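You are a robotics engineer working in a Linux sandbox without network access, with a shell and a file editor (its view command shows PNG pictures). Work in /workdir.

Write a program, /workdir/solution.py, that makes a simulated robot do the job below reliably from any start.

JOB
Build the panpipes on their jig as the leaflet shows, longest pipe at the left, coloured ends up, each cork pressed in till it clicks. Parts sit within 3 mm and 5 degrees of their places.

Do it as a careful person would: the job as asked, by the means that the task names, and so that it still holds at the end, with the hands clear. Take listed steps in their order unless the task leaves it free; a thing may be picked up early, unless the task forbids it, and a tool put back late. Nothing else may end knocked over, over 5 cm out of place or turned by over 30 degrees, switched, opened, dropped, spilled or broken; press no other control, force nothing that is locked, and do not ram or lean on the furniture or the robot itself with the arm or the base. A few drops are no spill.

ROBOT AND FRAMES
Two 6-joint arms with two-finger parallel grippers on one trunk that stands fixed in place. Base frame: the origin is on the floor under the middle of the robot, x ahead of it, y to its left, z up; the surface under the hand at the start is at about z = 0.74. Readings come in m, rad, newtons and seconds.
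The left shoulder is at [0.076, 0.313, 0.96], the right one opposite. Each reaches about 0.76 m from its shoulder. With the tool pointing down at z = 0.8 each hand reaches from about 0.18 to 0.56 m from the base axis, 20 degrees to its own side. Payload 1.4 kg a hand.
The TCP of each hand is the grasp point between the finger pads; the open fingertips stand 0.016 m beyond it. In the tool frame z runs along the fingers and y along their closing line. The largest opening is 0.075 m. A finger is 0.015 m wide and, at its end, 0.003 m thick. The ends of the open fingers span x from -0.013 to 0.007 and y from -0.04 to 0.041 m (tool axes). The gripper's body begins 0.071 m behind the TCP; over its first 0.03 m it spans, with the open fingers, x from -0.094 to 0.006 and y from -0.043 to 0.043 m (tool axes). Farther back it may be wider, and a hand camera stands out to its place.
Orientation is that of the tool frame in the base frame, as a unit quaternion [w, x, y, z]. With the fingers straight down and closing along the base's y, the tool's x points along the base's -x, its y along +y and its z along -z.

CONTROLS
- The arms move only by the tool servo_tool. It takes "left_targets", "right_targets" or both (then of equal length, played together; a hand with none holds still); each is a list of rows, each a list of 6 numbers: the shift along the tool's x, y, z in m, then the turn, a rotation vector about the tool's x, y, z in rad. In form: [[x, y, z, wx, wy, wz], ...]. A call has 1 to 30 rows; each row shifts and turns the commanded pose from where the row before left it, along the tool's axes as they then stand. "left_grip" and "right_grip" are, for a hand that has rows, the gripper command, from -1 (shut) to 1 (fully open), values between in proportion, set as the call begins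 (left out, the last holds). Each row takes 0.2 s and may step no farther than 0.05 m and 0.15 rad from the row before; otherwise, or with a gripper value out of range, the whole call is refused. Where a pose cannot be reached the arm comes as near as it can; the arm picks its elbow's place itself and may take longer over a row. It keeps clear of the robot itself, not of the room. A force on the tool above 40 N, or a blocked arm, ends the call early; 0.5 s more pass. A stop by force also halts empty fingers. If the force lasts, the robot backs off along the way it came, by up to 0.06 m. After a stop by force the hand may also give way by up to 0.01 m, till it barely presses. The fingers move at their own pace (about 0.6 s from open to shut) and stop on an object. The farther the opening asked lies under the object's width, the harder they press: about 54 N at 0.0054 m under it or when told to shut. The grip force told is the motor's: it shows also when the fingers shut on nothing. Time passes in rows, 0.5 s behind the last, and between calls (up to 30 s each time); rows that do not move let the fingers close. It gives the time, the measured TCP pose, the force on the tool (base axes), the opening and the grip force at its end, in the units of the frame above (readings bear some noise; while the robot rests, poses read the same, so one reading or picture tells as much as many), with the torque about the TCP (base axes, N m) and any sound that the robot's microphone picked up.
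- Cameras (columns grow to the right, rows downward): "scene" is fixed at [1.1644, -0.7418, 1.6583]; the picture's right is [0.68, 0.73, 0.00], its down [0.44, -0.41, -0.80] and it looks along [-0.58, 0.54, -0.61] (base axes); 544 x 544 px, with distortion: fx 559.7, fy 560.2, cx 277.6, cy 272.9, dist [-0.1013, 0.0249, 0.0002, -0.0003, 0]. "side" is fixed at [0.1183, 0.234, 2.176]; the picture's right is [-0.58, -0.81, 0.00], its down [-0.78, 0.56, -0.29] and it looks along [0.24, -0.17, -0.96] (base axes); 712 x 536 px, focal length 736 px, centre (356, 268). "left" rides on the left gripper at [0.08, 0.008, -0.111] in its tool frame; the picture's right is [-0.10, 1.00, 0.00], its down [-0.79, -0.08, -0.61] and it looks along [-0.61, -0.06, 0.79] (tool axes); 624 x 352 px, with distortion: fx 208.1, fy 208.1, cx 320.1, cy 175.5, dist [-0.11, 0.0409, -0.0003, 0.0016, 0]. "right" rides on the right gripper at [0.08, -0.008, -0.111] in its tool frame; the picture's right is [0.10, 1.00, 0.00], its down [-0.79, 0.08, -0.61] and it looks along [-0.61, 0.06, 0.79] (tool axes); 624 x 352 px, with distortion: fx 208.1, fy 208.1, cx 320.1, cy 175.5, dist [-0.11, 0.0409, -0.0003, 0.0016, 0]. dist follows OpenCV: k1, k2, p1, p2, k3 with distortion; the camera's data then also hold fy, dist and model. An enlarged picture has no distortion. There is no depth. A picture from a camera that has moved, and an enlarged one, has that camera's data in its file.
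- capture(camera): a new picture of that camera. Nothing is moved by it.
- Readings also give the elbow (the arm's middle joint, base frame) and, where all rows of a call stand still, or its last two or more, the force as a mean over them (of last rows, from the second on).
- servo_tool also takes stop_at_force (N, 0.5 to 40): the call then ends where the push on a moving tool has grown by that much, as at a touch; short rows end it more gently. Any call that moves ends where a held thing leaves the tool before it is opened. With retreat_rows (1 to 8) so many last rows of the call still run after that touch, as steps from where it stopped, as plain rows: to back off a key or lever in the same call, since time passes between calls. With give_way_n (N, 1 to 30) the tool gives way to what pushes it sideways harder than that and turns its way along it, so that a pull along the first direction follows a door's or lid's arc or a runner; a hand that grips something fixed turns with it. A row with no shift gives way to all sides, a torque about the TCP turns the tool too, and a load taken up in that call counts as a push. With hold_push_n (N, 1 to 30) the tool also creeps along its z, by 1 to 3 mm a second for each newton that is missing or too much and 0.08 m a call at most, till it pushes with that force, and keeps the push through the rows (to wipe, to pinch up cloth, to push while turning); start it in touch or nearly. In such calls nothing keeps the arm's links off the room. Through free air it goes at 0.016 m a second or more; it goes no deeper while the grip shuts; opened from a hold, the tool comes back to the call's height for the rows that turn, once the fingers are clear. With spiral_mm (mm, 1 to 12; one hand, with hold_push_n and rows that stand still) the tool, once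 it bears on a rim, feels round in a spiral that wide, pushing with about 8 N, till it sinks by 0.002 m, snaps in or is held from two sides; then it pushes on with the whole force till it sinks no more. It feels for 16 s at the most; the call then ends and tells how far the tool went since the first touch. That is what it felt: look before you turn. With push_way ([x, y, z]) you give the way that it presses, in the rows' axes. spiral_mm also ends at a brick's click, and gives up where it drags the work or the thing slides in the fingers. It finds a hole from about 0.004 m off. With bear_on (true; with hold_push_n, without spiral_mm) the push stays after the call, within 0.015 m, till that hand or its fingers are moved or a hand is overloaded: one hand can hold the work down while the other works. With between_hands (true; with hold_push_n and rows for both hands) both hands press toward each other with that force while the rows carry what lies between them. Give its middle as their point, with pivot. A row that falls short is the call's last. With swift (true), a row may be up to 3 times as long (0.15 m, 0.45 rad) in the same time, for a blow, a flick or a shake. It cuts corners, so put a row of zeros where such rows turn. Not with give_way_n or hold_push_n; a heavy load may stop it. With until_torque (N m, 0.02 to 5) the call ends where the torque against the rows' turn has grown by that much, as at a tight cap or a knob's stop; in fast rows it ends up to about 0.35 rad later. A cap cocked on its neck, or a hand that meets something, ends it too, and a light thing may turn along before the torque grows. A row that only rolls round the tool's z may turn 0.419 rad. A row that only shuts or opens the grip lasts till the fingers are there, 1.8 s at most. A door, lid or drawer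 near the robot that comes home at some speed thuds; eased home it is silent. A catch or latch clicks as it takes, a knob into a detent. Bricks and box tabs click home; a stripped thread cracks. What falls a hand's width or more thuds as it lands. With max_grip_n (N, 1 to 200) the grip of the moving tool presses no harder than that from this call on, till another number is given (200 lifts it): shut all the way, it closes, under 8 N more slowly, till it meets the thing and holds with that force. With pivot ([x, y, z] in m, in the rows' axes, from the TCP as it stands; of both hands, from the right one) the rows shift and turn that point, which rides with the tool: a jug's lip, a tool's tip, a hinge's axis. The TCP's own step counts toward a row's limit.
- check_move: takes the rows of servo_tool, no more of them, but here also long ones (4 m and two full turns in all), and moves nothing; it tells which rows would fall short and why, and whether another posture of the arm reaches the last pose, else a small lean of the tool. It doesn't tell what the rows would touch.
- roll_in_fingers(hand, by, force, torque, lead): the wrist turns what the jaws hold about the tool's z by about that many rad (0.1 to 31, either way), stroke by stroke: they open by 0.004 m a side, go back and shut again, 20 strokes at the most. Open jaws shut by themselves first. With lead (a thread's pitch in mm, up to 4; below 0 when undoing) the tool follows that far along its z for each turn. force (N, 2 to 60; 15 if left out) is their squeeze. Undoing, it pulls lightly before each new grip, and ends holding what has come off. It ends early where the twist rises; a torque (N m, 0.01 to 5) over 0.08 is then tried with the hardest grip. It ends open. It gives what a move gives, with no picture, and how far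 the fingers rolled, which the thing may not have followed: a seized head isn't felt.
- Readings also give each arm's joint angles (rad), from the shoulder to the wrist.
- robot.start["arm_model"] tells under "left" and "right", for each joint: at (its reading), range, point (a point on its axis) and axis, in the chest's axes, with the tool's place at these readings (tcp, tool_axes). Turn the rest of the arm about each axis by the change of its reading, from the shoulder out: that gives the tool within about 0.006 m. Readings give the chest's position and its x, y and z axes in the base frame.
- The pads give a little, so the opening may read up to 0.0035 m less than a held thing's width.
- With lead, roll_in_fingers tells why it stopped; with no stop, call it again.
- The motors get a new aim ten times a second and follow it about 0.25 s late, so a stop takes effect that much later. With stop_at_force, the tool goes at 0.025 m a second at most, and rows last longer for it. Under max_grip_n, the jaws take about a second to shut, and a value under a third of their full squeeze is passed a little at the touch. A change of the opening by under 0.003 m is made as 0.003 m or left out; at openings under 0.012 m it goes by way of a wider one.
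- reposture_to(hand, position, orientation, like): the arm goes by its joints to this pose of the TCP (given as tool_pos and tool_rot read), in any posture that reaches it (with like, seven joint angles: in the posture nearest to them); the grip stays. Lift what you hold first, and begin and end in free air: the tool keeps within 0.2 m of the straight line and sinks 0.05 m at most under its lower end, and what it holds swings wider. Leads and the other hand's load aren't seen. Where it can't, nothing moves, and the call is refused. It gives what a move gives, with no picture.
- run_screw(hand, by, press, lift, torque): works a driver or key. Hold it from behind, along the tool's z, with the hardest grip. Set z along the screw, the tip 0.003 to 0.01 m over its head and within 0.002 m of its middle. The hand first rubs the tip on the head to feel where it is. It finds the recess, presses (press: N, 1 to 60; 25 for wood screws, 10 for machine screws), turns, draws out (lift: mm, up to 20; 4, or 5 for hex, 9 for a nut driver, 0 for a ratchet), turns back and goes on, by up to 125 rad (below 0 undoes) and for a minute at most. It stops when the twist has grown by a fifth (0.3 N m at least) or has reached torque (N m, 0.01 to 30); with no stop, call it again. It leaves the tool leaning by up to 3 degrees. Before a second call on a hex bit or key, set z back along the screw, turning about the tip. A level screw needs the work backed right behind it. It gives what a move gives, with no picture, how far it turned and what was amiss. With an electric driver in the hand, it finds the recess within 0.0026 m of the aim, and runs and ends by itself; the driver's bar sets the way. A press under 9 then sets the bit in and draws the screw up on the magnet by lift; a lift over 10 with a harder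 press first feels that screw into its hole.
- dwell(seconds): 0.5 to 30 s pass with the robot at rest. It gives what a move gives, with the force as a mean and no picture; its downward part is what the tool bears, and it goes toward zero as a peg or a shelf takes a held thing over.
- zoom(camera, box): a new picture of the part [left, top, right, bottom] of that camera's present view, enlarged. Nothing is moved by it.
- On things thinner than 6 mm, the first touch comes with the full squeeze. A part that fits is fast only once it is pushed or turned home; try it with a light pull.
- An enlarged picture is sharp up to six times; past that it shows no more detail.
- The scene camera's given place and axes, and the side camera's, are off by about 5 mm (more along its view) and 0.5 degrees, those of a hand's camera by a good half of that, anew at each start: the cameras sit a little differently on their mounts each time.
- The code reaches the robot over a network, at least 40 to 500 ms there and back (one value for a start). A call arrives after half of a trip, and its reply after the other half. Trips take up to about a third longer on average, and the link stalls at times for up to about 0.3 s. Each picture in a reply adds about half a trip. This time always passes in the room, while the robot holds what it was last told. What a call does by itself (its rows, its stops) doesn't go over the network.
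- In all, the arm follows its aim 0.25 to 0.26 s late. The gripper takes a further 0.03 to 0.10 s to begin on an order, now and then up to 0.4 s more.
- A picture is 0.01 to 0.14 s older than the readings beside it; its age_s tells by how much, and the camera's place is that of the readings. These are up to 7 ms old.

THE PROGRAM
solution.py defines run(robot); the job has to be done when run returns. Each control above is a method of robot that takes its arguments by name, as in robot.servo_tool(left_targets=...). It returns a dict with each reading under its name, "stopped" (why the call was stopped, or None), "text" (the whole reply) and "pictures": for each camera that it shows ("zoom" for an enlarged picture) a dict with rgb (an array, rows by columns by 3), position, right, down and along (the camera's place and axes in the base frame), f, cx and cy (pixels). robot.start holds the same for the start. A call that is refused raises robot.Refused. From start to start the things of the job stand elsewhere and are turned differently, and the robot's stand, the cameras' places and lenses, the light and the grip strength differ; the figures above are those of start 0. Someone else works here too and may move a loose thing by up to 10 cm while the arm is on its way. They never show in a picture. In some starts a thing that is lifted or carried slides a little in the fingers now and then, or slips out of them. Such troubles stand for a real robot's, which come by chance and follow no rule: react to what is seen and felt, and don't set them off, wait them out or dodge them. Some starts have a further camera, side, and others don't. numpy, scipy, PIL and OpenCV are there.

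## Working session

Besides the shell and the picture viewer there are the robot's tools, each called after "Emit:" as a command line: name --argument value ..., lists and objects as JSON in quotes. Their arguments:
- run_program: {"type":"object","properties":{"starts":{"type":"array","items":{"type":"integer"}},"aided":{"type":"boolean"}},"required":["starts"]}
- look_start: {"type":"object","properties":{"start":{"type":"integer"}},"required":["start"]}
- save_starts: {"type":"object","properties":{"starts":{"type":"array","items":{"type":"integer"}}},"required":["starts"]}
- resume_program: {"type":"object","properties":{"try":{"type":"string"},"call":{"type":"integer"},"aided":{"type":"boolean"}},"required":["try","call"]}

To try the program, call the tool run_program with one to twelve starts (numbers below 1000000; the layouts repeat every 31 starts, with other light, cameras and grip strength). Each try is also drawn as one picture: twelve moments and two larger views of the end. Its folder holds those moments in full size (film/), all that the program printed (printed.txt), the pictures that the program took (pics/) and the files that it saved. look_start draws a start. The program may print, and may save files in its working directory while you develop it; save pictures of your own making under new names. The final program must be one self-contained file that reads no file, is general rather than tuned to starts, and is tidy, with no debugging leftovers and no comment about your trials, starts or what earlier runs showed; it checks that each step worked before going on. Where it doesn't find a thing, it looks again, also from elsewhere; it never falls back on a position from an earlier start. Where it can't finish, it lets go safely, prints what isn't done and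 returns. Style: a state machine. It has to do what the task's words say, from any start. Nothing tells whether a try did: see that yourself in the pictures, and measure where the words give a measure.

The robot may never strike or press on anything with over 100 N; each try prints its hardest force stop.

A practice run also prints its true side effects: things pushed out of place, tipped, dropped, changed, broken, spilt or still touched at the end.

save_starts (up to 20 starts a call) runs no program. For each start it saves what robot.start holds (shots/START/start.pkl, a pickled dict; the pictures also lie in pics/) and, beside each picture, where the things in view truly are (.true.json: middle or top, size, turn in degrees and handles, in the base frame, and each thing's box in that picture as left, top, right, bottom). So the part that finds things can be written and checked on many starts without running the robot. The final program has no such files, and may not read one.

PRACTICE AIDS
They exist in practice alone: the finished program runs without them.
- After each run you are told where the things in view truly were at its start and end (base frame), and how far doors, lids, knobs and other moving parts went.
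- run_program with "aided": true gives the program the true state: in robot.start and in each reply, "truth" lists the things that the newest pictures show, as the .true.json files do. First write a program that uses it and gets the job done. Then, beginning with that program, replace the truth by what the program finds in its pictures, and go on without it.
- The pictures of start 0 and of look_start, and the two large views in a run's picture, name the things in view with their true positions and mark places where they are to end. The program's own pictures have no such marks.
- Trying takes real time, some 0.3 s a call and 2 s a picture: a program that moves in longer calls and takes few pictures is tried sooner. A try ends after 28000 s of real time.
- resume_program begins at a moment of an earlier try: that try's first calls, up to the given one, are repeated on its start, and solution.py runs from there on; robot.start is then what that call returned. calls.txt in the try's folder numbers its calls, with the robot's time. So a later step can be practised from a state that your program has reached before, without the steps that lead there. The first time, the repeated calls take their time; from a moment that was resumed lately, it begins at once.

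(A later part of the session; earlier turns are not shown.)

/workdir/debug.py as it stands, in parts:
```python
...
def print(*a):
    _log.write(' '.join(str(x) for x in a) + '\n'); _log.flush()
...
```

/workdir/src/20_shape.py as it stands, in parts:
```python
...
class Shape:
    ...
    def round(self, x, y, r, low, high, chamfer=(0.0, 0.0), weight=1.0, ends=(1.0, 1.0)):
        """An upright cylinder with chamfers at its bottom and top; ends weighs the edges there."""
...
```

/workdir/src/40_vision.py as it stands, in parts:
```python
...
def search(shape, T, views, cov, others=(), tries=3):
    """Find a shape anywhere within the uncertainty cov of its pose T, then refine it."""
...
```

```bash
cd /workdir && cat seg.sh; ./seg.sh 043_start142 385 490 170 | head -150
```

```text
#!/bin/bash
# seg.sh run from to : log between calls
awk -v a=$2 -v b=$3 '/^== /{match($0,/call [0-9]+/); n=substr($0,RSTART+5,RLENGTH-5)+0} /^ +#[0-9]+ /{n=substr($1,2)+0} /^ +[0-9]+ line/{n=$1+0} /^ +call [0-9]+/{n=$2+0} /^ +press [0-9]+/{n=$2+0} n>=a&&n<=b' runs/$1/log.txt | sed -e 's/ sd\[.*//' -e 's/  */ /g' | cut -c1-${4:-150}
 385 line err [-0.2 0.5 0.2] turn [-0.09 -0.13 0.07] F [-2.1 0.1 -0.5] gap 27
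 388 line err [ 0. 0.4 -2.6] turn [ 0.06 -0.03 0.03] F [ 2.9 -0.7 -0.4] gap 17
 389 line err [-0.5 0.2 -1.2] turn [-0.12 0.12 0.09] F [ 0.3 -0.3 -1.8] gap 17
 #390 pipe 8 0.95/83 [0.6 -0.1 -1.3 -0.3 -0.3 -0.0]
 follow pipe 8 True [0.6 -0.1 -1.2 -0.3 -0.3 -0.0]
== carry (call 390, 829s) mem 178/344
 #394 pipe stand 0.79/42 [-0.5 3.4 0.8 0.5 0.1 0.1]
 #395 pipe stand 0.95/29 [-0.2 -0.4 0.4 0.4 -0.0 -0.2]
 #394 pipe 8 0.98/83 [0.1 0.0 -0.2 -0.0 0.0 0.0]
 #395 pipe 8 0.89/44 [2.5 -1.2 2.1 -0.4 0.7 0.3]
 gate 34: part vs seat [-0.2 -2.6 52.1] turn [-0.67 0.85 -0.04]
 holding h-30/t1 watcher at [308.8 140. 827.6]
== insert (call 395, 844s) mem 183/344
 396 line h=40.0 err [-0.1 -1.3 -0.6] turn [-0.44 0.11 0.02] F [ 1.7 0.1 -0.1] gap 17
 397 line h=40.0 err [ 0.5 -0.3 -0.6] turn [ 0.14 0.07 -0.22] F [1.5 0.8 0.3] gap 17
 #398 pipe stand 0.74/47 [-0.4 0.2 0.3 -0.1 -0.0 -0.0]
 #399 pipe stand 0.96/29 [-0.3 -0.5 0.0 0.1 -0.1 -0.0]
 #398 pipe 8 0.98/83 [-0.2 0.0 -0.1 0.0 0.2 0.0]
 #399 pipe 8 0.90/49 [0.3 0.2 0.7 -0.2 -0.4 0.0]
 gate 34: part vs seat [ 0.8 -0.7 39.7] turn [ 0.1 0.14 -0.17]
 400 line h=36.5 err [0.4 0.1 0.2] turn [-0.03 0.03 -0.07] F [ 0.2 -0.9 1. ] gap 17
 401 line h=33.0 err [-0.6 -0.1 1.2] turn [-0. 0.12 0.08] F [1.5 0.8 1. ] gap 17
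 402 line h=30.0 err [-0.4 -0.1 1.6] turn [-0.02 -0. 0.01] F [-0.3 -0.6 1. ] gap 17
 403 line h=28.5 err [-0.4 -0.1 1.8] turn [-0.02 -0.01 0.01] F [-1. -0.3 0.7] gap 17
 #404 pipe stand 0.70/47 [-0.1 0.1 0.3 -0.1 -0.0 -0.0]
 #405 pipe stand 0.95/29 [-0.2 -0.3 0.0 0.1 -0.1 -0.0]
 #404 pipe 8 0.98/83 [-0.1 0.0 -0.1 0.0 0.1 0.0]
 #405 pipe 8 0.89/52 [0.6 0.3 0.6 -0.1 -0.3 0.0]
 gate 34: part vs seat [-0.1 -0.3 30.5] turn [-0.06 0.02 0.05]
 406 line h=20.5 err [-0.9 0. 3.6] turn [-0.02 0.1 0.01] F [-1.2 0.1 7.7] gap 17
!! MISHAP the pipe 8 sticks on its way down
== recover (call 406, 862s) mem 187/344
== carry (call 407, 865s) mem 187/344
 #414 pipe stand 0.77/42 [-2.5 1.2 -0.0 -0.0 0.0 0.2]
 #415 pipe stand 0.70/19 [-2.7 -0.8 -0.2 -0.0 0.1 0.1]
 #414 pipe 8 0.85/81 [0.1 0.1 -0.1 0.1 -0.0 -0.0]
 #415 pipe 8 0.85/45 [-0.9 -1.1 0.2 -0.1 0.1 0.1]
 follow pipe 8 True [-2.2 0.2 1.2 0.1 -1.4 -0.0]
 gate 34: part vs seat [ 2.7 -4.6 52.2] turn [ 1.48 1.41 -0.29]
 holding h110/t1 watcher at [402.9 107.8 824.6]
== insert (call 415, 897s) mem 187/344
 416 line h=40.0 err [0.4 0.4 0.1] turn [ 0.45 0.2 -0.13] F [-0.7 -0.9 -0.2] gap 16
 #417 pipe stand 0.87/37 [0.4 -0.1 -0.0 0.0 -0.0 -0.0]
 #418 pipe stand 0.67/19 [-0.3 0.0 -0.0 0.0 -0.0 0.0]
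 #417 pipe 8 0.80/81 [0.2 0.2 -0.1 0.3 -0.1 -0.0]
 #418 pipe 8 0.95/55 [1.6 -1.7 -0.1 -0.4 0.4 0.0]
 gate 34: part vs seat [ 0.8 0.9 40.7] turn [0.19 0.47 0.06]
 419 line h=36.5 err [-0.5 -0.2 -0.3] turn [0.33 0.22 0.29] F [1.7 0.1 0.1] gap 16
 420 line h=33.0 err [0.2 0.5 1.1] turn [0.05 0.01 0.27] F [ 0.2 -0.7 1.2] gap 16
 421 line h=30.0 err [-0.8 0.3 0.2] turn [ 0.07 -0. 0.16] F [-1.8 -1. -0.7] gap 16
 #422 pipe stand 0.85/33 [0.3 0.2 0.1 0.1 -0.0 -0.0]
 #423 pipe stand 0.67/19 [-0.2 -0.1 -0.0 0.0 0.0 0.0]
 #422 pipe 8 0.85/81 [0.1 0.2 -0.2 0.2 -0.1 -0.0]
 #423 pipe 8 0.98/68 [0.3 -1.1 -0.2 -0.6 0.2 0.0]
 gate 34: part vs seat [-0.6 0.5 30. ] turn [-0.03 0.03 0.27]
 424 line h=20.0 err [-0.7 -0.8 5.1] turn [-0.33 -0.05 0.43] F [ 0.7 3.2 12.1] gap 16
!! MISHAP the pipe 8 sticks on its way down
== recover (call 424, 915s) mem 187/344
== carry (call 425, 918s) mem 187/344
 #431 pipe stand 0.95/35 [2.1 -0.8 3.3 -0.0 -0.8 0.7]
 #432 pipe stand 0.85/32 [3.8 -3.2 0.2 -0.1 0.4 -0.7]
 #431 pipe 8 0.96/81 [0.2 0.1 -0.1 0.2 -0.1 0.0]
 #432 pipe 8 0.93/41 [-0.4 -0.5 1.4 0.4 -0.3 0.0]
 gate 34: part vs seat [-2.1 3.7 49. ] turn [-0.8 0.27 -0.19]
 holding h-110/t1 watcher at [242.3 85.3 865.9]
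== insert (call 432, 957s) mem 187/344
 433 line h=40.0 err [ 0.2 -2.1 0.5] turn [-0.41 0.08 -0.25] F [0.4 0.7 1.8] gap 16
 434 line h=40.0 err [-1. 0.1 -1. ] turn [ 0.1 0.15 -0.29] F [ 2. -0.2 0. ] gap 16
 435 line h=40.0 err [ 0.1 0.6 -0.4] turn [ 0.23 -0.03 -0.23] F [-1.1 0.5 0. ] gap 16
 #436 pipe stand 0.97/34 [-0.6 1.5 1.6 0.3 -0.3 0.2]
 #437 pipe stand 0.85/32 [-0.0 -1.0 0.3 -0.0 0.1 0.1]
 #436 pipe 8 0.95/81 [0.2 -0.0 -0.2 0.1 -0.1 0.0]
 #437 pipe 8 0.92/46 [-0.4 -0.0 0.5 0.3 -0.1 0.0]
 gate 34: part vs seat [ 0. -0.3 38.8] turn [-0.24 0.17 -0.43]
 438 line h=36.5 err [0.9 0.1 0.3] turn [-0.2 -0.29 -0.06] F [ 0.7 -0.8 -0.4] gap 16
 439 line h=36.5 err [0.9 0.1 0.3] turn [-0.2 -0.29 -0.06] F [1.4 0. 0.2] gap 16
 440 line h=36.5 err [0.3 0.8 0.1] turn [ 0.03 0. -0.24] F [ 0.9 -0.1 -0.3] gap 16
 441 line h=33.0 err [-0.7 0.1 0. ] turn [ 0.04 -0.01 -0.2 ] F [ 0.7 0.6 -0.2] gap 16
 442 line h=30.0 err [-0.7 -0.2 0.1] turn [-0.03 0.06 -0.17] F [-0.7 0.2 0.3] gap 16
 #443 pipe stand 0.99/34 [-0.2 -0.2 1.1 0.1 -0.1 0.0]
 #444 pipe stand 0.85/31 [-0.0 -0.5 0.1 -0.0 0.1 0.0]
 #443 pipe 8 0.95/81 [0.1 0.0 -0.1 0.0 -0.1 -0.0]
 #444 pipe 8 0.96/46 [-0.5 -0.0 0.8 0.2 -0.1 -0.0]
 gate 34: part vs seat [-0.4 0.2 30.1] turn [-0.25 0.17 -0.2 ]
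 445 line h=20.1 err [-1. 1.1 3.5] turn [-0.07 0.1 0.17] F [-0.3 -0.5 7.3] gap 16
 446 line h=13.5 err [-0.6 4.2 8.3] turn [ 1.15 -0.03 0.4 ] F [-4.2 -2.6 19.2] gap 16
!! MISHAP the pipe 8 sticks on its way down
== recover (call 446, 980s) mem 187/344
== set_aside (call 447, 984s) mem 187/344
== carry (call 447, 984s) mem 195/344
 #453 pipe stand 0.97/34 [-0.2 1.4 2.6 -0.3 -0.3 -0.1]
 #454 pipe stand 0.86/29 [-3.3 0.0 -0.3 -0.3 0.1 -0.2]
 #453 pipe 8 0.93/82 [0.4 0.2 -0.1 0.1 -0.3 -0.0]
 #454 pipe 8 0.94/43 [0.2 -0.7 0.0 -0.4 0.2 -0.1]
 follow pipe 8 True [1.0 0.0 1.6 -0.2 -1.5 -0.0]
 gate 34: part vs seat [ 1.3 -0.4 52. ] turn [ 1.7 -0.67 0.12]
 holding h50/t2 watcher at [244.3 315.8 846.5]
== insert (call 454, 1016s) mem 195/344
 455 line h=40.0 err [-0.5 -0.1 1.3] turn [0.26 0.17 0.43] F [-1.6 -0.7 0.6] gap 16
 456 line h=40.0 err [ 0. 0. -0.2] turn [0.26 0.16 0.36] F [-1.6 0. 0.7] gap 16
 #457 pipe stand 0.97/31 [-0.0 -0.1 0.7 -0.1 -0.1 0.0]
 #458 pipe stand 0.88/28 [-0.3 -0.1 0.1 -0.1 0.0 -0.1]
 #457 pipe 8 0.93/83 [0.1 0.2 -0.2 0.1 -0.1 -0.0]
 #458 pipe 8 0.97/47 [0.2 -0.6 0.2 -0.3 0.2 -0.1]
 gate 34: part vs seat [ 0.2 -0.1 39.6] turn [0.41 0.24 0.36]
 459 line h=36.5 err [-0.7 0.2 -0.3] turn [ 0.08 0.07 -0.21] F [ 0.1 -0.7 1.8] gap 16
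 460 line h=33.0 err [-0.5 0.7 -0.9] turn [ 0.22 0.01 -0.2 ] F [-1.8 -1.6 0.8] gap 16
 461 line h=30.0 err [-0.4 0.2 -0.8] turn [ 0.06 0.06 -0.17] F [-1.7 0.2 -0.2] gap 16
 #462 pipe stand 0.97/29 [0.1 -0.0 0.5 -0.1 -0.1 0.0]
 #463 pipe stand 0.87/28 [-0.2 -0.1 0.0 -0.0 0.0 -0.0]
 #462 pipe 8 0.91/83 [0.2 0.2 -0.2 0.2 -0.2 -0.0]
 #463 pipe 8 0.95/58 [3.9 -2.9 -1.1 -0.4 -0.1 -0.5]
 gate 34: part vs seat [-0.1 -0.3 29.5] turn [ 0.74 0.12 -0.01]
 464 line h=19.5 err [-0.8 -1.5 4.5] turn [-0.6 -0.01 0.16] F [-2.6 -0.5 5.8] gap 16
!! MISHAP the pipe 8 sticks on its way down
== recover (call 464, 1034s) mem 195/344
== carry (call 465, 1037s) mem 195/344
 #471 pipe stand 0.92/32 [0.5 1.5 1.9 -0.0 0.6 0.9]
 #472 pipe stand 0.77/22 [0.6 -1.7 -0.3 -0.2 0.1 -0.4]
 #471 pipe 8 0.95/83 [0.2 -0.0 -0.2 0.1 -0.1 0.0]
 #472 pipe 8 0.85/39 [-0.5 -0.0 0.3 0.1 0.0 -0.0]
 gate 34: part vs seat [-2.3 0.2 48.8] turn [-0.66 -0.03 -0.11]
 holding h-70/t3 watcher at [257.3 237.7 845.5]
== insert (call 472, 1070s) mem 195/344
 473 line h=40.0 err [ 0.2 -0.8 -1.5] turn [ 0.06 0.04 -0.31] F [-4.1 -0.2 -0.4] gap 16
 474 line h=40.0 err [ 0.1 -0.8 -0.9] turn [ 0.06 0.04 -0.39] F [ 2.6 -1. 0.1] gap 16
 475 line h=40.0 err [ 0.1 -0.8 -0.9] turn [ 0.06 0.04 -0.39] F [ 2.6 -0.6 -0.4] gap 16
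 #476 pipe stand 0.90/28 [0.5 0.1 0.7 -0.4 0.2 0.1]
 #477 pipe stand 0.75/22 [0.1 -0.0 -0.0 0.0 0.0 -0.0]
 #476 pipe 8 0.95/81 [0.1 0.1 -0.2 0.1 -0.1 0.0]
 #477 pipe 8 0.82/46 [0.5 0.3 0.1 0.0 0.2 -0.0]
 gate 34: part vs seat [-0.1 -1. 38.8] turn [ 0.38 -0.31 -0.52]
 478 line h=36.5 err [ 0.5 -0.9 1.7] turn [ 0.35 -0.3 -0.5 ] F [-2.9 -0.7 0.9] gap 16
 479 line h=36.5 err [-0.1 -0. 0.9] turn [ 0.23 -0.08 -0.4 ] F [-4.1 -0.6 -0.6] gap 16
 480 line h=33.0 err [-0.7 -0.1 1.3] turn [ 0.2 0.08 -0.39] F [-1.5 -0.6 0.9] gap 16
 481 line h=30.0 err [-1.2 0.2 0.6] turn [ 0.26 0.19 -0.51] F [-3.1 -1. 0.6] gap 16
 #482 pipe stand 0.91/26 [0.0 0.4 0.3 -0.1 0.1 0.0]
 #483 pipe stand 0.73/22 [0.0 -0.0 -0.0 0.0 -0.0 -0.0]
 #482 pipe 8 0.95/81 [0.0 0.0 -0.2 0.1 -0.0 0.0]
 #483 pipe 8 0.84/51 [0.1 0.4 0.3 0.0 0.1 -0.0]
 gate 34: part vs seat [-1.3 -0.2 30.7] turn [ 0.47 0.07 -0.54]
 484 line h=20.7 err [-1.1 -0.2 0.9] turn [ 0.11 0.18 -0.37] F [-3.9 -1.5 0.6] gap 16
 485 line h=11.6 err [-0.8 -0.2 0.6] turn [ 0. 0.26 -0.52] F [-0.3 0.3 1.1] gap 16
 486 line h=2.2 err [-1. -0.3 0.7] turn [-0.01 0.27 -0.44] F [-0.3 0.7 1.3] gap 16
 487 line h=-1.2 err [-1.4 -0.3 1.1] turn [-0.04 0.43 -0.34] F [-0.3 -0.9 2.5] gap 16
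== release (call 487, 1098s) mem 195/344
```

```bash
cd /workdir && cat src/70_control* src/78_moves*
```

```text
# ---------------------------------------------------------------- moving an arm

class Mishap(Exception):
    """A step did not go as planned."""


def read_pose(reply, hand):
    w, x, y, z = reply[f"{hand}_tool_rot"]
    return pose(Rotation.from_quat([x, y, z, w]).as_matrix(), reply[f"{hand}_tool_pos"])


class Arm:
    """One arm. Poses given to it are true ones: it allows for its joints' errors and for their lag.

    Its frames: the chain of joints, their play, the tool (with the noise of one reading) and the camera.
    aim is the commanded pose, and lead tells for each joint how far the command has to be ahead of it.
    goal is where it last set out for; shunned are the goals at which things have gone wrong.
    """

    PLAY, CREEP, NOISE, MOUNT = spread(0.7, 0.25), spread(0.08, 0.03), spread(0.17, 0.05), spread(3.0, 0.35)
    SLOP = np.diag(Chain.IS_BACKLASH * 0.06 * DEG) ** 2
    STIFFNESS = np.array([250.0, 300.0, 300.0, 20.0, 13.0, 13.0])
    STICTION = np.array([0, 0, 0, 0, 0.35, 0.35]) * DEG
    WIDEST, ROW_LIMITS, MOST_MISS, FREE_FORCE = 75, (0.048, 0.145), 0.004, 15.0
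    SOUNDS = {"snap": "click", "click": "click", "thud": "thud"}

    def __init__(self, robot, hand, belief, heard):
        self.robot, self.hand, self.belief, self.heard = robot, hand, belief, heard
        self.reply = robot.start
        self.read = self.aim = read_pose(robot.start, hand)
        self.lead = np.zeros(6)
        self.lens = View(robot.start["pictures"][hand])
        self.chain = Chain(hand, self.read)
        self.play = Frame(self.chain, np.eye(4))
        self.tool = Frame(self.play, np.eye(4))
        self.camera = Frame(self.tool, inv(self.read) @ self.lens.pose)
        for frame, cov in ((self.chain, Chain.DOUBT), (self.play, self.PLAY), (self.tool, self.NOISE), (self.camera, self.MOUNT)):
            belief.restart(frame, cov)
        self.load, self.goal, self.shunned = None, self.read, []

    @property
    def pose(self):
        return self.tool.pose

    @property
    def gap(self):
        return int(round(self.reply[f"{self.hand}_finger_gap"] / MM))

    @property
    def force(self):
        return np.array(self.reply[f"{self.hand}_ft_force"], float)

    def bodies(self, fine=False, T=None):
        """The arm's bodies as they look, or with room round them; with the tool where it is, or at the pose T."""
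        frames = self.chain.frames[:6] + [self.pose] if T is None else link_poses(self.hand, self.angles_for(T))
        links, hand = (LINKS, hand_shape(self.gap)) if fine else (LINK_BULKS, HAND_BULK)
        return [(shape, frames[j]) for j, shape in links.items()] + [(hand, frames[6]), (CAMERA_STALK, frames[6])]

    def take_reading(self, reply, swings=()):
        self.reply, read, before = reply, read_pose(reply, self.hand), self.chain.read_q
        if np.array_equal(read, self.read):
            return
        self.read = read
        self.chain.read(read, swings)
        moved = np.abs(self.chain.read_q - before)
        keep, keep_backlash = np.exp(-norm(moved) / 0.6), 0.85 * np.exp(-moved[0] / (4 * Chain.BACKLASH))
        self.belief.loosen(self.chain, (1 - keep_backlash ** 2) * self.SLOP, 1 - (1 - keep_backlash) * Chain.IS_BACKLASH)
        self.play.local, self.tool.local = to_pose(keep * to_step(self.play.local)), np.eye(4)
        self.belief.loosen(self.play, (1 - keep ** 2) * self.PLAY + self.CREEP, keep)
        self.belief.restart(self.tool, self.NOISE)

    def listen(self, reply):
        self.heard.update({kind for word, kind in self.SOUNDS.items() if word in str(reply.get("heard"))})

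    def angles_for(self, T):
        return joint_angles(self.hand, T @ inv(self.play.local))[0]

    def servo(self, aims, opening=None, **how):
        """Command a series of poses in one call; the opening is in mm."""
        if opening is not None:
            how[f"{self.hand}_grip"] = float(np.clip(2 * opening / self.WIDEST - 1, -1, 1))
        rows = [to_step(inv(a) @ b).tolist() for a, b in zip([self.aim] + aims, aims)]
        reply = self.robot.servo_tool(**{f"{self.hand}_targets": rows}, **how)
        swings = joint_angles(self.hand, np.array(aims))[0][:, 0] - self.lead[0]
        self.take_reading(reply, swings[np.abs(swings - swings[-1]) > 3 * Chain.BACKLASH])
        self.aim = aims[-1]
        self.listen(reply)
        if reply["stopped"] or "out of reach" in reply["text"]:
            self.aim, self.lead = self.read, np.zeros(6)
            raise Mishap(f"the {self.hand} arm was stopped: {reply['stopped'] or 'it could go no farther'}")

    def follow(self, qs, **how):
        """Go through rows of true joint angles, and come to rest."""
        motors = self.chain.readings_for(qs)
        swings = np.r_[[self.chain.q[0]] * 3, qs[:, 0]]
        motors[:, 0] += Chain.BACKLASH * np.clip((swings[3:] - swings[:-3]) / (0.1 * DEG), -1, 1)
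        aims = [self.aim]
        for aim in link_poses(self.hand, np.clip(motors + self.lead, JOINT_LOW, JOINT_HIGH))[6]:
            last, step = aims[-1], to_step(inv(aims[-1]) @ aim)
            count = int(max(norm(step[:3]) / self.ROW_LIMITS[0], norm(step[3:]) / self.ROW_LIMITS[1])) + 1
            aims += [blend(last, aim, (k + 1) / count) for k in range(count)]
        aims = aims[1:] + aims[-1:] * 2
        for chunk in np.array_split(np.array(aims), (len(aims) + 29) // 30):
            self.servo(list(chunk), **how)

    def trim(self, gain):
        """In free air: note how far the joints stay behind their aim."""
        change = joint_angles(self.hand, self.aim)[0] - self.chain.read_q - self.lead
        self.lead = self.lead + gain * np.where(self.STICTION > 0, 0.6, 1) * change

    def line(self, T, stride=0.008, point=(0, 0, 0), **how):
        """Go straight to a pose, or as far toward it as the joints reach, by at most stride in each row.

        A wrist joint that is nearly right would only stick and then jump: it stays, and the others bring the point home.
        """
        step = to_step(inv(self.pose) @ T)
        count = int(max(norm(step[:3]), 0.15 * norm(step[3:])) / stride) + 1
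        poses = np.array([blend(self.pose, T, (k + 1) / count) for k in range(count)])
        room = self.chain.reach(poses)[1]
        count = np.cumprod(room >= min(room[0], -0.5 * DEG)).sum()
        qs = self.angles_for(poses[:count])
        change = np.where(np.abs(self.chain.q - qs[-1]) < self.STICTION, self.chain.q - qs[-1], 0)
        slopes = point_slopes(link_poses(self.hand, qs[-1]), apply(T, point))
        shifts = np.array([[1, 0, 0, 0, 0, 0], [0, 1, 0, -1, 0, 0], [0, 0, 1, -1, 0, 0]])
        change -= np.linalg.lstsq((shifts @ slopes).T, change @ slopes, rcond=0.05)[0] @ shifts
        self.follow(qs + np.outer(np.arange(1, count + 1) / count, change), **how)

    def glide(self, T, within=1.0, stride=0.008, points=((0, 0, 0),), tries=3, **how):
        """Go straight through free air, and correct till points of the tool are within so many mm of their goals."""
        for _ in range(tries):
            far = norm(T[:3, 3] - self.pose[:3, 3]) > 0.01
            self.line(T, stride, np.mean(points, 0), **how)
            self.trim(0.6 if far else 0.35)
            miss = np.linalg.norm((apply(self.pose, points) - apply(T, points)) * (1, 1, 0.6), axis=1).max()
            if miss < within * MM or miss > self.MOST_MISS and norm(self.force) > self.FREE_FORCE:
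                break
        if miss > self.MOST_MISS:
            raise Mishap(f"the {self.hand} arm does not get where it is sent")

    def rise(self, height):
        self.line(raised(self.pose, height), 0.006)
        self.trim(0.6)

    def travel(self, T, space, **how):
        """Go to a pose by a free way, slowly where it is narrow."""
        self.goal, corners = T, space.path(self.chain.q, self.angles_for(T))
        if corners is None:
            raise Mishap(f"the {self.hand} arm finds no free way")
        qs = np.vstack([np.linspace(a, b, int(np.abs(b - a).max() / 0.008) + 2)[:-1] for a, b in zip(corners, corners[1:])]
                       + [corners[-1]])
        tool = link_poses(self.hand, qs)[6]
        marks = apply(tool, np.array([[0, 0, 0.05], [0, 0, -0.1], [0.08, 0, -0.1], [-0.09, 0, -0.1]]))
        turns = np.linalg.norm(np.diff(tool[:, :3, :3], axis=0), axis=(1, 2)) / np.sqrt(2)
        lengths = np.maximum(np.linalg.norm(np.diff(marks, axis=0), axis=-1).max(1), 0.33 * turns) + 1e-7
        along = np.cumsum(lengths)
        speeds = np.clip(1.3 * space.clearance(qs[1:]), 0.008, 0.036)
        speeds[[0, -1]] = 0.008
        speeds = np.sqrt((speeds ** 2 + 0.016 * np.abs(along[:, None] - along)).min(1))
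        times = np.r_[0, np.cumsum(lengths / speeds)]
        ticks = np.linspace(0, times[-1], int(times[-1]) + 2)[1:]
        self.follow(np.array([np.interp(ticks, times, column) for column in qs.T]).T, **how)
        self.trim(0.7)

    def come_near(self, poses, space, **how):
        """Travel to the first of the poses that leaves room for the errors that only the next look will take out."""
        costs = space.cost(np.array(poses), upward(0), wanted=TRAVEL_MARGIN, least=-FAR) + 0.05 * np.arange(len(poses))
        self.travel(poses[costs.argmin()], space, **how)

    def bear_down(self, T, point, forces):
        """Hold a point of the tool over where the pose T has it and press down, harder and harder, till something clicks."""
        lead, start, wound, clicks = self.lead, self.pose, np.zeros(6), self.heard["click"]
        for force in forces:
            sunk = min(apply(self.pose, point)[2] - apply(T, point)[2], 0)
            qs = self.angles_for(raised(T, sunk))
            slopes = point_slopes(link_poses(self.hand, qs), apply(T, point))
            self.lead = lead + wound - force * slopes[:, 2] / self.STIFFNESS
            self.follow(qs[None])
            if self.heard["click"] > clicks or self.force[2] > forces[-1]:
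                break
            wound += 0.6 * (self.angles_for(raised(T, apply(self.pose, point)[2] - apply(T, point)[2])) - self.chain.q)
        self.lead = lead
        self.follow(self.angles_for(T)[None])
        self.line(start)
        return self.heard["click"] > clicks

    def set_fingers(self, opening, **how):
        self.servo([self.aim], opening, **how)
        self.servo([self.aim] * 2)

    def set_down(self):
        """Lower what is held till it touches something, let go of it and draw back."""
        start = self.pose
        with contextlib.suppress(Mishap):
            self.line(raised(start, TABLE + 0.012 - start[2, 3]), 0.004, stop_at_force=8)
        self.set_fingers(min(self.gap + 12, self.WIDEST), max_grip_n=200)
        self.load = None
        self.line(start)

    def fingertips(self):
        return apply(self.pose, np.array([(x, e * (self.gap / 2 + 3), z) for e in (-1, 1) for x, z in ((6, TIP), (-16, 2))]) * MM)

    def picture(self, points, margin, blinds):
        """A picture of the hand's camera, enlarged on the points."""
        local = apply(inv(self.camera.pose), points)
        pixels, size = self.lens.to_pixels(local), self.lens.size
        pad = margin * self.lens.f / max(np.median(local[:, 2]), 0.05)
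        low, high = np.clip(pixels.min(0) - pad, 0, size), np.clip(pixels.max(0) + pad, 0, size)
        half = np.clip(((high - low) / size).max(), 1 / 6, 0.98) * size / 2
        middle = np.clip((low + high) / 2, half, size - half)
        reply = self.robot.zoom(camera=self.hand, box=[int(v) for v in np.r_[middle - half, middle + half]])
        self.listen(reply)
        return View(reply["pictures"]["zoom"], self.camera, blinds).update()


# ---------------------------------------------------------------- choosing moves

Move = collections.namedtuple("Move", "cost arm part hold grips berth")
NO_MOVE = Move(np.inf, *[None] * 5)
PICK_PLAY, RELEASE_PLAY = 9, 6
PICK_WAY = upward(0, 0.02, 0.045)
EASY, DETOUR_PRICE, MOST_GRIPS = 4.5, 2.0, 80
PUT_DOWN_AREA = (0.27, 0.55, -0.32, 0.36)


def cheapest(moves):
    return min([NO_MOVE] + moves, key=lambda move: move.cost)


def handling(world, arm, part, grips, poses, way, usable=True):
    """For each of the part's poses and each usable grip: the least cost of holding it there, and the hold that has it."""
    holds = grips.holds
    costs = np.full((len(poses),) + holds.shape[:2], np.inf)
    usable = np.broadcast_to(usable, len(holds))
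    space = world.space(arm, grips.gaps((PICK_PLAY + RELEASE_PLAY) / 2), [part], alone=True)
    costs[:, usable] = space.cost(np.array(poses)[:, None, None] @ holds[usable], way)
    return costs.min(-1), holds[np.arange(len(holds)), costs.argmin(-1)]


def picks(world, part):
    """For each arm and kind of grip: the costs of taking the part where it is, and the holds."""
    for arm, grips in itertools.product(world.arms, part.grips):
        costs, holds = handling(world, arm, part, grips, [part.pose], part.berth.way if part.berth else PICK_WAY)
        costs = costs[0] + grips.prices
        costs[np.argsort(costs)[MOST_GRIPS:]] = np.inf
        yield arm, grips, costs, holds[0]


def placings(world, part, berth):
    """For each arm: the costs of putting the part into the berth, by grip."""
    return {arm: handling(world, arm, part, part.grips[0], [berth.pose], berth.way)[0][0] for arm in world.arms}


def spare_berths(world, part, count):
    """Free pegs for a pipe, and places on the table with room round them."""
    berths = [peg for peg in world.stand_pegs + world.jig_pegs if part in world.pipes and world.is_free(peg)]
    places = RANDOM.uniform(PUT_DOWN_AREA[::2] + (-np.pi,), PUT_DOWN_AREA[1::2] + (np.pi,), (40 * count, 3))
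    poses = np.array([flat_pose(x, y, TABLE, yaw) @ part.rests[0] for x, y, yaw in places])
    roomy = poses[gaps_to(part.shape, poses, world.bodies(part) + FIXED_BODIES) > 0.022]
    return berths + [Berth(None, T) for T in roomy[:count]]


def detour(world, part, takings, ends):
    """The best first move to a spare berth, from where the part can be put in at the costs ends."""
    best, main = NO_MOVE, part.grips[0]
    takings = [taking for taking in takings if np.isfinite(taking[2]).any()]
    for _ in range(8 if takings else 0):
        berths = spare_berths(world, part, 24)
        poses, way = [berth.pose for berth in berths], max(berths, key=lambda berth: berth.entry).way
        onward = np.min([(handling(world, arm, part, main, poses, way, np.isfinite(end))[0] + end + main.prices).min(1)
                         for arm, end in ends.items()], 0)
        for arm, grips, costs, holds in takings:
            total = handling(world, arm, part, grips, poses, way, np.isfinite(costs))[0] + costs + np.minimum(onward, 30)[:, None]
            k, j = np.unravel_index(total.argmin(), total.shape)
            best = cheapest([best, Move(total[k, j] + DETOUR_PRICE, arm, part, holds[j], grips, berths[k])])
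        if best.cost < EASY + DETOUR_PRICE:
            break
    return best


def plan_move(world, parts, berths):
    """The best move that brings one of these like parts into one of the berths, or on its way there."""
    ends = {berth: placings(world, parts[0], berth) for berth in berths}
    takings = {part: list(picks(world, part)) for part in parts}
    direct = [Move((costs + ends[berth][arm]).min() + berth.price, arm, part, holds[(costs + ends[berth][arm]).argmin()], grips, berth)
              for berth in berths for part in parts for arm, grips, costs, holds in takings[part] if grips is part.grips[0]]
    best = cheapest(direct)
    easiest = {arm: np.min([ends[berth][arm] + berth.price for berth in berths], 0) for arm in world.arms}
    if best.cost > EASY and np.isfinite(list(easiest.values())).any():
        handiest = min(parts, key=lambda part: min(taking[2].min() for taking in takings[part]))
        best = cheapest([best, detour(world, handiest, takings[handiest], easiest)])
    return best


def plan_press(world, cork):
    """The arm, its pose on the cork and the point of its shut fingertips that press with the least leverage on the wrist."""
    stances = list(itertools.product(range(-180, 180, 10), range(-20, 21, 5), range(-5, 41, 5)))
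    poses = np.array([pose(tool_rotation(heading * DEG, tilt * DEG, lean * DEG)) for heading, lean, tilt in stances])
    points = np.array([(np.interp(tilt, (-3, 3), (FINGER_BACK, FINGER_FRONT)), 0, TIP) for _, _, tilt in stances]) * MM
    top = apply(cork.pose, EZ * CORK_HEAD * MM)
    poses[:, :3, 3] = top - apply(poses, points[:, None])[:, 0]
    options = []
    for arm in world.arms:
        levers = point_slopes(link_poses(arm.hand, joint_angles(arm.hand, poses)[0]), top)[:, 3:, 2]
        costs = world.space(arm, [0], [cork], alone=True).cost(poses, upward(0, 0.02)) + np.linalg.norm(levers, axis=1) / 0.02
        options.append((costs.min(), arm, inv(cork.pose) @ poses[costs.argmin()], points[costs.argmin()]))
    return min(options, key=lambda option: option[0])
```

```bash
cd /workdir && for f in runs/04[0-3]_*/log.txt runs/039_*/log.txt; do awk -v f=$f '/^##/{m=$0} /line h=/{l=$0} /gate .*part vs seat/{g=$0} /sticks on its way/{gsub(/  +/," ",l); gsub(/  +/," ",g); split(f,a,"/"); print a[2], m; print "     ", g; print "     ", l}' $f; done | cut -c1-150
```

```text
041_start109 ## pipe 6 at [333.6 270.1 797.1] cost 0.5 right w18 h45/t45 -> jig [464.4   6.4 760. ] 
       gate 30: part vs seat [ 0.3 1.3 28.1] turn [ 0.02 -0. 0.2 ]
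       272 line h=-1.2 err [1.4 4.6 4.3] turn [ 1.02 -0.13 0.09] F [-6.2 -3.3 4. ] gap 17
043_start142 ## pipe 6 at [442.  347.2 797. ] cost 1.9 right w18 h60/t75 -> jig [460.3  -1.6 760.2] 
       gate 30: part vs seat [ 1.2 1.2 28.1] turn [-0.11 -0.09 0.08]
       309 line h=18.1 err [5.2 4.8 9.2] turn [ 1.25 -1.89 0.26] F [-2. -1.5 4.3] gap 17
043_start142 ## pipe 8 at [468.1 393.1 788.5] cost 2.7 left w18 h-30/t0 -> pipe stand [416.5 302.9 752. ] DETOUR
       gate 34: part vs seat [-0.1 -0.3 30.5] turn [-0.06 0.02 0.05]
       406 line h=20.5 err [-0.9 0. 3.6] turn [-0.02 0.1 0.01] F [-1.2 0.1 7.7] gap 17
043_start142 ## pipe 8 at [468.1 393.1 788.5] cost 2.7 left w18 h-30/t0 -> pipe stand [416.5 302.9 752. ] DETOUR
       gate 34: part vs seat [-0.6 0.5 30. ] turn [-0.03 0.03 0.27]
       424 line h=20.0 err [-0.7 -0.8 5.1] turn [-0.33 -0.05 0.43] F [ 0.7 3.2 12.1] gap 16
043_start142 ## pipe 8 at [468.1 393.1 788.5] cost 2.7 left w18 h-30/t0 -> pipe stand [416.5 302.9 752. ] DETOUR
       gate 34: part vs seat [-0.4 0.2 30.1] turn [-0.25 0.17 -0.2 ]
       446 line h=13.5 err [-0.6 4.2 8.3] turn [ 1.15 -0.03 0.4 ] F [-4.2 -2.6 19.2] gap 16
043_start142 ## pipe 8 at [468.1 393.1 788.5] cost 2.7 left w18 h-30/t0 -> pipe stand [416.5 302.9 752. ] DETOUR
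       gate 34: part vs seat [-0.1 -0.3 29.5] turn [ 0.74 0.12 -0.01]
       464 line h=19.5 err [-0.8 -1.5 4.5] turn [-0.6 -0.01 0.16] F [-2.6 -0.5 5.8] gap 16
043_start144 ## pipe 7 at [498.4 258.3 792.5] cost 0.7 right w18 h44/t60 -> jig [459.9 -22.5 760. ] 
       gate 30: part vs seat [ 0.7 0.3 27.8] turn [ 0.02 -0.12 -0.09]
       303 line h=17.8 err [2. 4.3 3.7] turn [ 0.9 -0.42 0.38] F [1. 1.3 1.3] gap 17
043_start145 ## pipe 7 at [463.2 281.7 792.5] cost 0.7 right w18 h45/t60 -> jig [460.3  27.4 760. ] 
       gate 30: part vs seat [ 0.1 0.9 28. ] turn [0.19 0.02 0.38]
       305 line h=18.0 err [1.9 4.5 6.5] turn [ 1.12 -0.53 0.62] F [-0.9 0.4 1.9] gap 17
043_start169 ## pipe 6 at [326.6 254.5 797.1] cost 0.5 right w18 h45/t45 -> jig [458.5  48.  760.2] 
       gate 30: part vs seat [ 0.9 0.8 27.9] turn [-0.41 0.1 -0.06]
       276 line h=17.9 err [2.5 6.7 5.4] turn [ 1.22 -0.49 0.02] F [-0.6 0.8 2.5] gap 16
043_start169 ## pipe 7 at [349.1 207.1 792.6] cost 0.5 right w18 h25/t45 -> jig [459.7  26.8 760.2] 
       gate 30: part vs seat [ 1. 0.6 28. ] turn [-0.04 -0.06 0.26]
       332 line h=18.0 err [1.5 5. 8.4] turn [ 1.07 -0.36 0.56] F [-0.5 -1. 6.9] gap 17
039_start96 ## pipe 7 at [479.5 280.1 792.3] cost 0.7 right w18 h54/t60 -> jig [463.6  11.  760. ] 
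       gate 30: part vs seat [-0.2 0.9 28.1] turn [-0.17 -0.12 0.36]
       309 line h=-0.8 err [-0.5 3.9 4. ] turn [1.38 0.27 0.62] F [-3.7 -2.8 4.3] gap 16
```

```bash
cd /workdir && cat src/30_things*
```

```text
# ---------------------------------------------------------------- the things of the job (mm)

TABLE, NEAR_EDGE = 0.74, 0.18
YELLOW, RED, BLUE = (-8.0, 16.0, -8.0), (3.0, -4.8, 1.8), (-2.8, 0.0, 2.8)
PITCH = 21.0
JIG_TOP, SEAT_TOP, LIP_TOP, PEG_TOP, POST_TOP = 20.0, 30.0, 33.4, 50.0, 62.0
BAND_LENGTH, BAND_WIDTH, BAND_HEIGHT, BAND_WALL, TAB_HEIGHT = 174.0, 27.0, 16.0, 3.0, 7.0
PIPE_LENGTHS = (172, 154, 138, 117, 105, 90, 81, 73)
PIPE_RADIUS, BORE = 9.0, 6.45
CORK_HEAD, CORK_STEM = 13.0, 9.0
STAND_TOP, STAND_PEG, BLOCK_TOP = 12.0, 34.0, 18.0
LEAFLET_LEAN = 25 * DEG
STAND_PEGS = ((52, 0), (52, -52), (52, 52), (0, 52), (0, -52), (-52, 0), (-52, -52), (-52, 52))
BLOCK_HOLES = [(x, y) for x in (-47, 0, 47) for y in (-47, 0, 47) if x or y]


def peg_offset(k):
    """Where peg k (0 is the leftmost) stands along the jig, in mm."""
    return (3.5 - k) * PITCH


def make_jig():
    s = Shape()
    s.box((-34.7, -124, 0), (34.7, 124, JIG_TOP), 2.5, foot=0.15)
    for k in range(8):
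        s.round(0, peg_offset(k), 6, JIG_TOP, PEG_TOP, (0, 2), ends=(0.4, 1))
    for e in (-1, 1):
        s.box((-20, e * 83.4, JIG_TOP), (20, e * 108, SEAT_TOP), 1)
        s.box((-20, e * 87.5, SEAT_TOP), (20, e * 92.5, LIP_TOP), 0.7, weight=0.3)
        for f in (-1, 1):
            s.box((f * 14, e * 83.5, SEAT_TOP), (f * 20, e * 87.5, LIP_TOP), 0.7, weight=0.3)
        s.round(0, e * 100, 4.95, SEAT_TOP, POST_TOP, (0, 1), ends=(0.2, 1))
        s.box((-10, e * 124, 0), (10, e * 145, 2), weight=0).round(0, e * 135, 4.5, 2, 5, weight=0)
        s.print_on([(-35.1, e * y, z) for y, z in ((49.8, 4.1), (100.2, 4.1), (100.2, 15.7), (49.8, 15.7))], -EX, 1.4)
    return s


def make_band(tint, tabs):
    """A band, about its middle, with its length along y."""
    s = Shape(2.5, tint)
    w, l, h, t = BAND_WIDTH / 2, BAND_LENGTH / 2, BAND_HEIGHT / 2, BAND_WALL
    outer, inner = np.array([w, l, h]), np.array([w - t, l - t, h])
    s.box_edges(-outer, outer, 0.8, (3, 1, 3), 0.7)
    s.box_edges(-inner, inner, 0.8, (3, 0.8, 3), 0.7, hollow=True)
    for e in (-1, 1):
        s.box((e * (w - t), -l, -h), (e * w, l, h), 0.8, weight=0).box((-w, e * (l - t), -h), (w, e * l, h), 0.8, weight=0)
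        s.fill((e * (w - 4), 4 - l, -4), (e * (w - 4), l - 4, 4), 4, 14)
        if tabs:
            s.box((-7, e * (l - 2), -h), (7, e * 107, TAB_HEIGHT - h), 0.8, weight=1.5, foot=0.7)
            s.fill((-3.5, e * 94, 3.5 - h), (3.5, e * 103.5, 3.5 - h), 3.5, 10)
        x = e * (w + 0.25)
        for z in (-5.5, 5.5):
            s.print_on([(x, -83.5, z - 0.8), (x, 83.5, z - 0.8), (x, 83.5, z + 0.8), (x, -83.5, z + 0.8)], e * EX, 0.3)
        for y in np.arange(-7, 8) * 11.14:
            s.print_on([(x, y - 4.9, 0), (x, y, 4.2), (x, y + 4.9, 0), (x, y, -4.2)], e * EX, 0.5)
    return s


def make_pipe(length):
    """A pipe, about its bottom end, with its coloured ring near the top."""
    s = Shape(2.0, YELLOW, lathed=True)
    s.round(0, 0, PIPE_RADIUS, 0, length, weight=0.6, ends=(2.5, 3))
    s.circle(0, 0, length, BORE, weight=4)
    s.circle(0, 0, 0, BORE, (0, -1), (0, -1), weight=4)
    for below in (4.8, 12.8):
        s.circle(0, 0, length - below, PIPE_RADIUS, (1, 0), (1, 0), weight=4)
    return s.fill((0, 0, 6), (0, 0, length - 6), PIPE_RADIUS, 9)


def make_cork():
    """A cork, about the underside of its head, with the stem downward."""
    s = Shape(1.2, YELLOW, lathed=True)
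    s.round(0, 0, PIPE_RADIUS, 0, CORK_HEAD, (0.8, 0.8)).round(0, 0, 6, -CORK_STEM, 0, (0.8, 0), ends=(1, 0.3))
    return s.fill((0, 0, 6.5), (0, 0, 6.5), 9, 1).fill((0, 0, -4), (0, 0, -4), 6, 1)


def make_stand(pipes=()):
    """The stand with these pipes on it, as one shape."""
    s = Shape(3.0, YELLOW if pipes else None).box((-67, -67, 0), (67, 67, STAND_TOP), 2, weight=0.5, foot=0.3)
    for k, (x, y) in enumerate(STAND_PEGS):
        if k not in pipes:
            s.round(x, y, 4.5, STAND_TOP, STAND_TOP + STAND_PEG, weight=0)
            continue
        top = STAND_TOP + PIPE_LENGTHS[k]
        s.round(x, y, PIPE_RADIUS, STAND_TOP, top, ends=(0.3, 1.5)).fill((x, y, 40), (x, y, top - 25), 9, 60)
        s.circle(x, y, top, BORE, weight=3)
        for below in (4.8, 12.8):
            s.circle(x, y, top - below, PIPE_RADIUS, (1, 0), (1, 0), weight=3)
    return s


def make_leaflet():
    """The sheet on its easel, about the middle of its lower edge. Its size varies: it is seen by its foot, and given room."""
    s = Shape(5.0, BLUE).box((1, -255, 0), (4, 255, 340), weight=0)
    s.line((0, -210, 0), (0, 210, 0), -EX, -EZ)
    for e in (-1, 1):
        s.line((0, e * 210, 0), (0, e * 210, 70), -EX, e * EY, weight=0.7)
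    return s.fill((0, -170, 25), (0, 170, 25), 5, 50)


def make_block():
    s = Shape().box((-65, -65, 0), (65, 65, BLOCK_TOP), 0.3, foot=0.3)
    for x, y in BLOCK_HOLES:
        s.circle(x, y, BLOCK_TOP, 6.6, weight=4)
    return s


JIG, STAND, BLOCK, LEAFLET, CORK = make_jig(), make_stand(), make_block(), make_leaflet(), make_cork()
PLAIN_BAND, STRAP_BAND = make_band(RED, False), make_band(BLUE, True)
PIPES = [make_pipe(length) for length in PIPE_LENGTHS]
```

```bash
cd /workdir && cat > t23.py <<'E'
import re,glob,sys,numpy as np
def vec(s): return np.array([float(x) for x in s.split()])
for pat in sys.argv[1:]:
    rows=[]
    for f in sorted(glob.glob(f'runs/{pat}_*/log.txt')):
        m=None; g=None; lines=[]
        for l in open(f):
            if l.startswith('##'): m=l
            if 'part vs seat' in l: g=l; lines=[]
            if 'holding' in l: hold=l.split()[1]
            if 'line h=' in l: lines.append(l)
            if (l.startswith('== release') or 'sticks on' in l) and m and 'pipe' in m.split('at')[0] and '-> jig' in m and lines:
                e=np.array([vec(re.search(r'err \[(.*?)\]',x).group(1)) for x in lines])
                p=vec(re.search(r'seat \[(.*?)\]',g).group(1))
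                rows.append((f.split('/')[1],m.split()[2],'right' if 'right' in m else 'left',hold,p,e[0],e[:,2].max(),'sticks' in l))
    for hand in ('left','right'):
        for lo,hi in ((0,25),(25,52),(52,90)):
            r=[x for x in rows if x[2]==hand and lo<=int(x[3].split('/t')[1])<hi]
            if r:
                print(pat,hand,lo,hi,len(r),'seat',np.mean([x[4] for x in r],0).round(1),np.std([x[4] for x in r],0).round(1),'err',np.mean([x[5] for x in r],0).round(1),'maxz',np.percentile([x[6] for x in r],[50,90,100]).round(1),sum(x[7] for x in r))
E
python3 t23.py 039 040 041 042 043
```

```text
039 left 0 25 35 seat [-0.1  0.2 26. ] [0.3 0.2 0.8] err [-0.   0.1  0.4] maxz [1.5 2.8 3.3] 0
039 left 25 52 8 seat [-0.2  0.2 26.4] [0.3 0.1 0.8] err [-0.2 -0.1  0.8] maxz [1.3 1.9 2.7] 0
039 right 25 52 11 seat [ 0.   0.1 26.8] [0.3 0.3 0.6] err [0.  0.2 0.5] maxz [1.1 2.3 2.6] 0
039 right 52 90 11 seat [-0.1  0.1 26.5] [0.3 0.4 0.8] err [0.1 0.3 0.3] maxz [1.1 2.2 4. ] 1
040 left 0 25 43 seat [-0.   0.1 26.3] [0.3 0.3 0.7] err [-0.   0.   0.4] maxz [1.4 2.1 2.7] 0
040 left 25 52 8 seat [-0.3  0.2 26.2] [0.5 0.1 0.8] err [-0.2  0.1  0.4] maxz [1.2 2.1 2.3] 0
040 right 0 25 1 seat [ 0.1 -0.1 25.4] [0. 0. 0.] err [-0.7  0.4  0.5] maxz [1.5 1.5 1.5] 0
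040 right 25 52 8 seat [ 0.1  0.1 27.2] [0.3 0.4 0.8] err [0.1 0.4 0.5] maxz [1.4 2.5 3.2] 0
040 right 52 90 5 seat [-0.1  0.4 26.5] [0.2 0.3 1.4] err [-0.1  0.3  0.2] maxz [1.1 2.1 2.5] 0
041 left 0 25 32 seat [ 0.1  0.1 26.3] [0.3 0.3 0.9] err [-0.  -0.   0.4] maxz [1.4 2.2 2.5] 0
041 left 25 52 10 seat [-0.1 -0.1 26.6] [0.5 0.4 0.8] err [ 0.2 -0.4  1.4] maxz [2.  2.9 3. ] 0
041 right 25 52 6 seat [-0.2  0.2 26. ] [0.3 0.5 1.1] err [0.2 0.8 0.8] maxz [1.2 3.2 4.3] 1
041 right 52 90 17 seat [-0.1  0.1 26.5] [0.3 0.2 0.6] err [-0.1  0.   0.1] maxz [1.2 1.6 1.7] 0
042 left 0 25 41 seat [ 0.   0.1 25.8] [0.3 0.3 0.7] err [0.1 0.  0.3] maxz [1.4 1.7 2.5] 0
042 left 25 52 6 seat [-0.5  0.3 25.6] [0.5 0.3 0.9] err [-0.   0.2  0.6] maxz [1.7 2.3 2.6] 0
042 right 25 52 7 seat [-0.   0.  26.9] [0.4 0.2 0.5] err [-0.2 -0.1  0.9] maxz [1.3 1.6 1.6] 0
042 right 52 90 10 seat [-0.   0.2 26.4] [0.3 0.3 0.6] err [-0.2  0.3  0.4] maxz [1.3 1.4 1.7] 0
043 left 0 25 36 seat [-0.1  0.1 26.1] [0.3 0.3 0.8] err [-0.   0.1  0.4] maxz [1.4 2.  3.2] 0
043 left 25 52 5 seat [-0.6  0.2 26.1] [0.5 0.3 0.7] err [-0.3  0.1  1.1] maxz [1.5 1.7 1.7] 0
043 right 25 52 9 seat [ 0.1  0.4 26.3] [0.5 0.3 1.2] err [0.3 1.5 2. ] maxz [1.8 6.  8.4] 2
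043 right 52 90 19 seat [ 0.1  0.4 27.1] [0.5 0.4 0.7] err [0.6 1.  1.7] maxz [1.7 4.3 9.2] 3
```

```bash
cd /workdir && ./seg.sh 043_start169 255 300 150 | grep -v "^ #"; echo; grep -n "^## pipe [67]" runs/042_start138/log.txt
```

```text
 257 line err [-0.3 0.6 -3.7] turn [-0.36 0.2 -0.01] F [-0.5 0.3 -1.5] gap 16
 258 line err [-1.3 -0.5 0.1] turn [ 0.15 -0.02 -0. ] F [ 0.2 0.8 -1.7] gap 16
 follow pipe 6 True [0.2 1.1 -0.2 0.4 0.1 0.0]
== carry (call 259, 529s) mem 199/239
 gate 30: part vs seat [-0.9 -8.7 49.5] turn [-0.46 -0.09 -0.05]
 holding h70/t45 watcher at [271.7 171.6 901.1]
== insert (call 263, 549s) mem 199/239
 264 line h=36.0 err [ 0.5 -1.3 -0.2] turn [0.15 0.17 0.32] F [-0.6 -1.7 1.2] gap 16
 265 line h=36.0 err [-0.5 0.3 -0.2] turn [0.17 0.12 0.38] F [-1.1 -0.8 1.5] gap 16
 gate 30: part vs seat [-0.2 0.1 36.3] turn [0.08 0.15 0.3 ]
 268 line h=32.5 err [-0.8 -0.5 0.8] turn [-0.13 -0.01 0.35] F [0.4 0.5 1.3] gap 16
 269 line h=32.5 err [ 0.2 0.1 -1.5] turn [-0.08 -0.01 0.15] F [-1.1 -0.7 0.5] gap 16
 270 line h=32.5 err [-0. 0.8 -1.3] turn [0.07 0.05 0.17] F [0.3 1. 0.1] gap 16
 271 line h=29.0 err [-0.1 0.5 -0.5] turn [-0.02 0.15 0.11] F [-2.4 -0.8 0.6] gap 16
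 272 line h=26.0 err [0.8 0.9 1.5] turn [ 0.07 -0.04 0.08] F [-1.4 -0.6 1.4] gap 16
 273 line h=24.5 err [1.5 2. 2.9] turn [ 0.44 -0.23 -0.13] F [0.2 0.5 3.7] gap 16
 follow pipe 6 True [-1.0 -0.3 -0.1 -0.3 0.7 0.0]
 gate 30: part vs seat [ 0.9 0.8 27.9] turn [-0.41 0.1 -0.06]
 276 line h=17.9 err [2.5 6.7 5.4] turn [ 1.22 -0.49 0.02] F [-0.6 0.8 2.5] gap 16
!! MISHAP the pipe 6 sticks on its way down
== recover (call 276, 573s) mem 199/239
== carry (call 277, 580s) mem 199/239
 follow pipe 6 True [-7.8 -3.1 0.9 -2.1 5.0 -0.0]
 gate 30: part vs seat [ 4.6 -16.5 48.7] turn [-5.18 -2.16 -0.23]
 holding h110/t46 watcher at [238.8 -5.1 855. ]
== insert (call 282, 603s) mem 199/239
 283 line h=36.0 err [ 1.2 -0.4 0.7] turn [-0.3 -0.57 0.28] F [-3. -1.6 0.2] gap 16
 284 line h=36.0 err [0.5 0.1 0.6] turn [-0.14 -0.42 0.42] F [-1.7 -0.5 0.3] gap 16
 gate 30: part vs seat [ 0.3 -0.1 36.8] turn [-0.24 -0.45 0.46]
 287 line h=32.5 err [-0.9 -0.5 -0.3] turn [ 0.2 0.06 -0.08] F [-3.8 -1.3 0.1] gap 16
 288 line h=32.5 err [-0.2 -0.4 -0.2] turn [ 0.17 0.02 -0.14] F [-3.7 -1.6 -0.2] gap 16
 289 line h=29.0 err [-0. -0.2 -0.4] turn [ 0.2 0.05 -0.26] F [1.1 0.1 0.3] gap 16
 290 line h=26.0 err [ 0.2 -0. -0.7] turn [ 0.13 0.22 -0.27] F [-0.9 -0.4 -0.2] gap 16
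 gate 30: part vs seat [ 0.1 0.5 25.5] turn [ 0.09 0.2 -0.15]
 293 line h=15.5 err [-0.1 0.4 0.1] turn [ 0.15 0.1 -0.19] F [1.9 1.1 1.1] gap 16
 294 line h=5.5 err [-0.2 0.2 -1.1] turn [ 0.1 0.2 -0.07] F [1.3 0.4 1.2] gap 16
 295 line h=-1.2 err [-0.3 0.4 0.8] turn [ 0.22 0.18 -0.21] F [-2.6 -1.5 3. ] gap 16
== release (call 295, 625s) mem 199/239
 sits 0.2
== choose (call 300, 631s) mem 199/239
## pipe 7 at [349.1 207.1 792.6] cost 0.5 right w18 h25/t45 -> jig [459.7 26.8 760.2] 
== approach (call 300, 631s) mem 199/239

376:## pipe 6 at [329.9 245.4 797.1] cost 0.5 right w18 h43/t45 -> jig [457.5  35.4 760.1] 
433:## pipe 7 at [350.6 197.8 792.6] cost 0.5 right w18 h23/t45 -> jig [456.8  14.3 760.1] 
```

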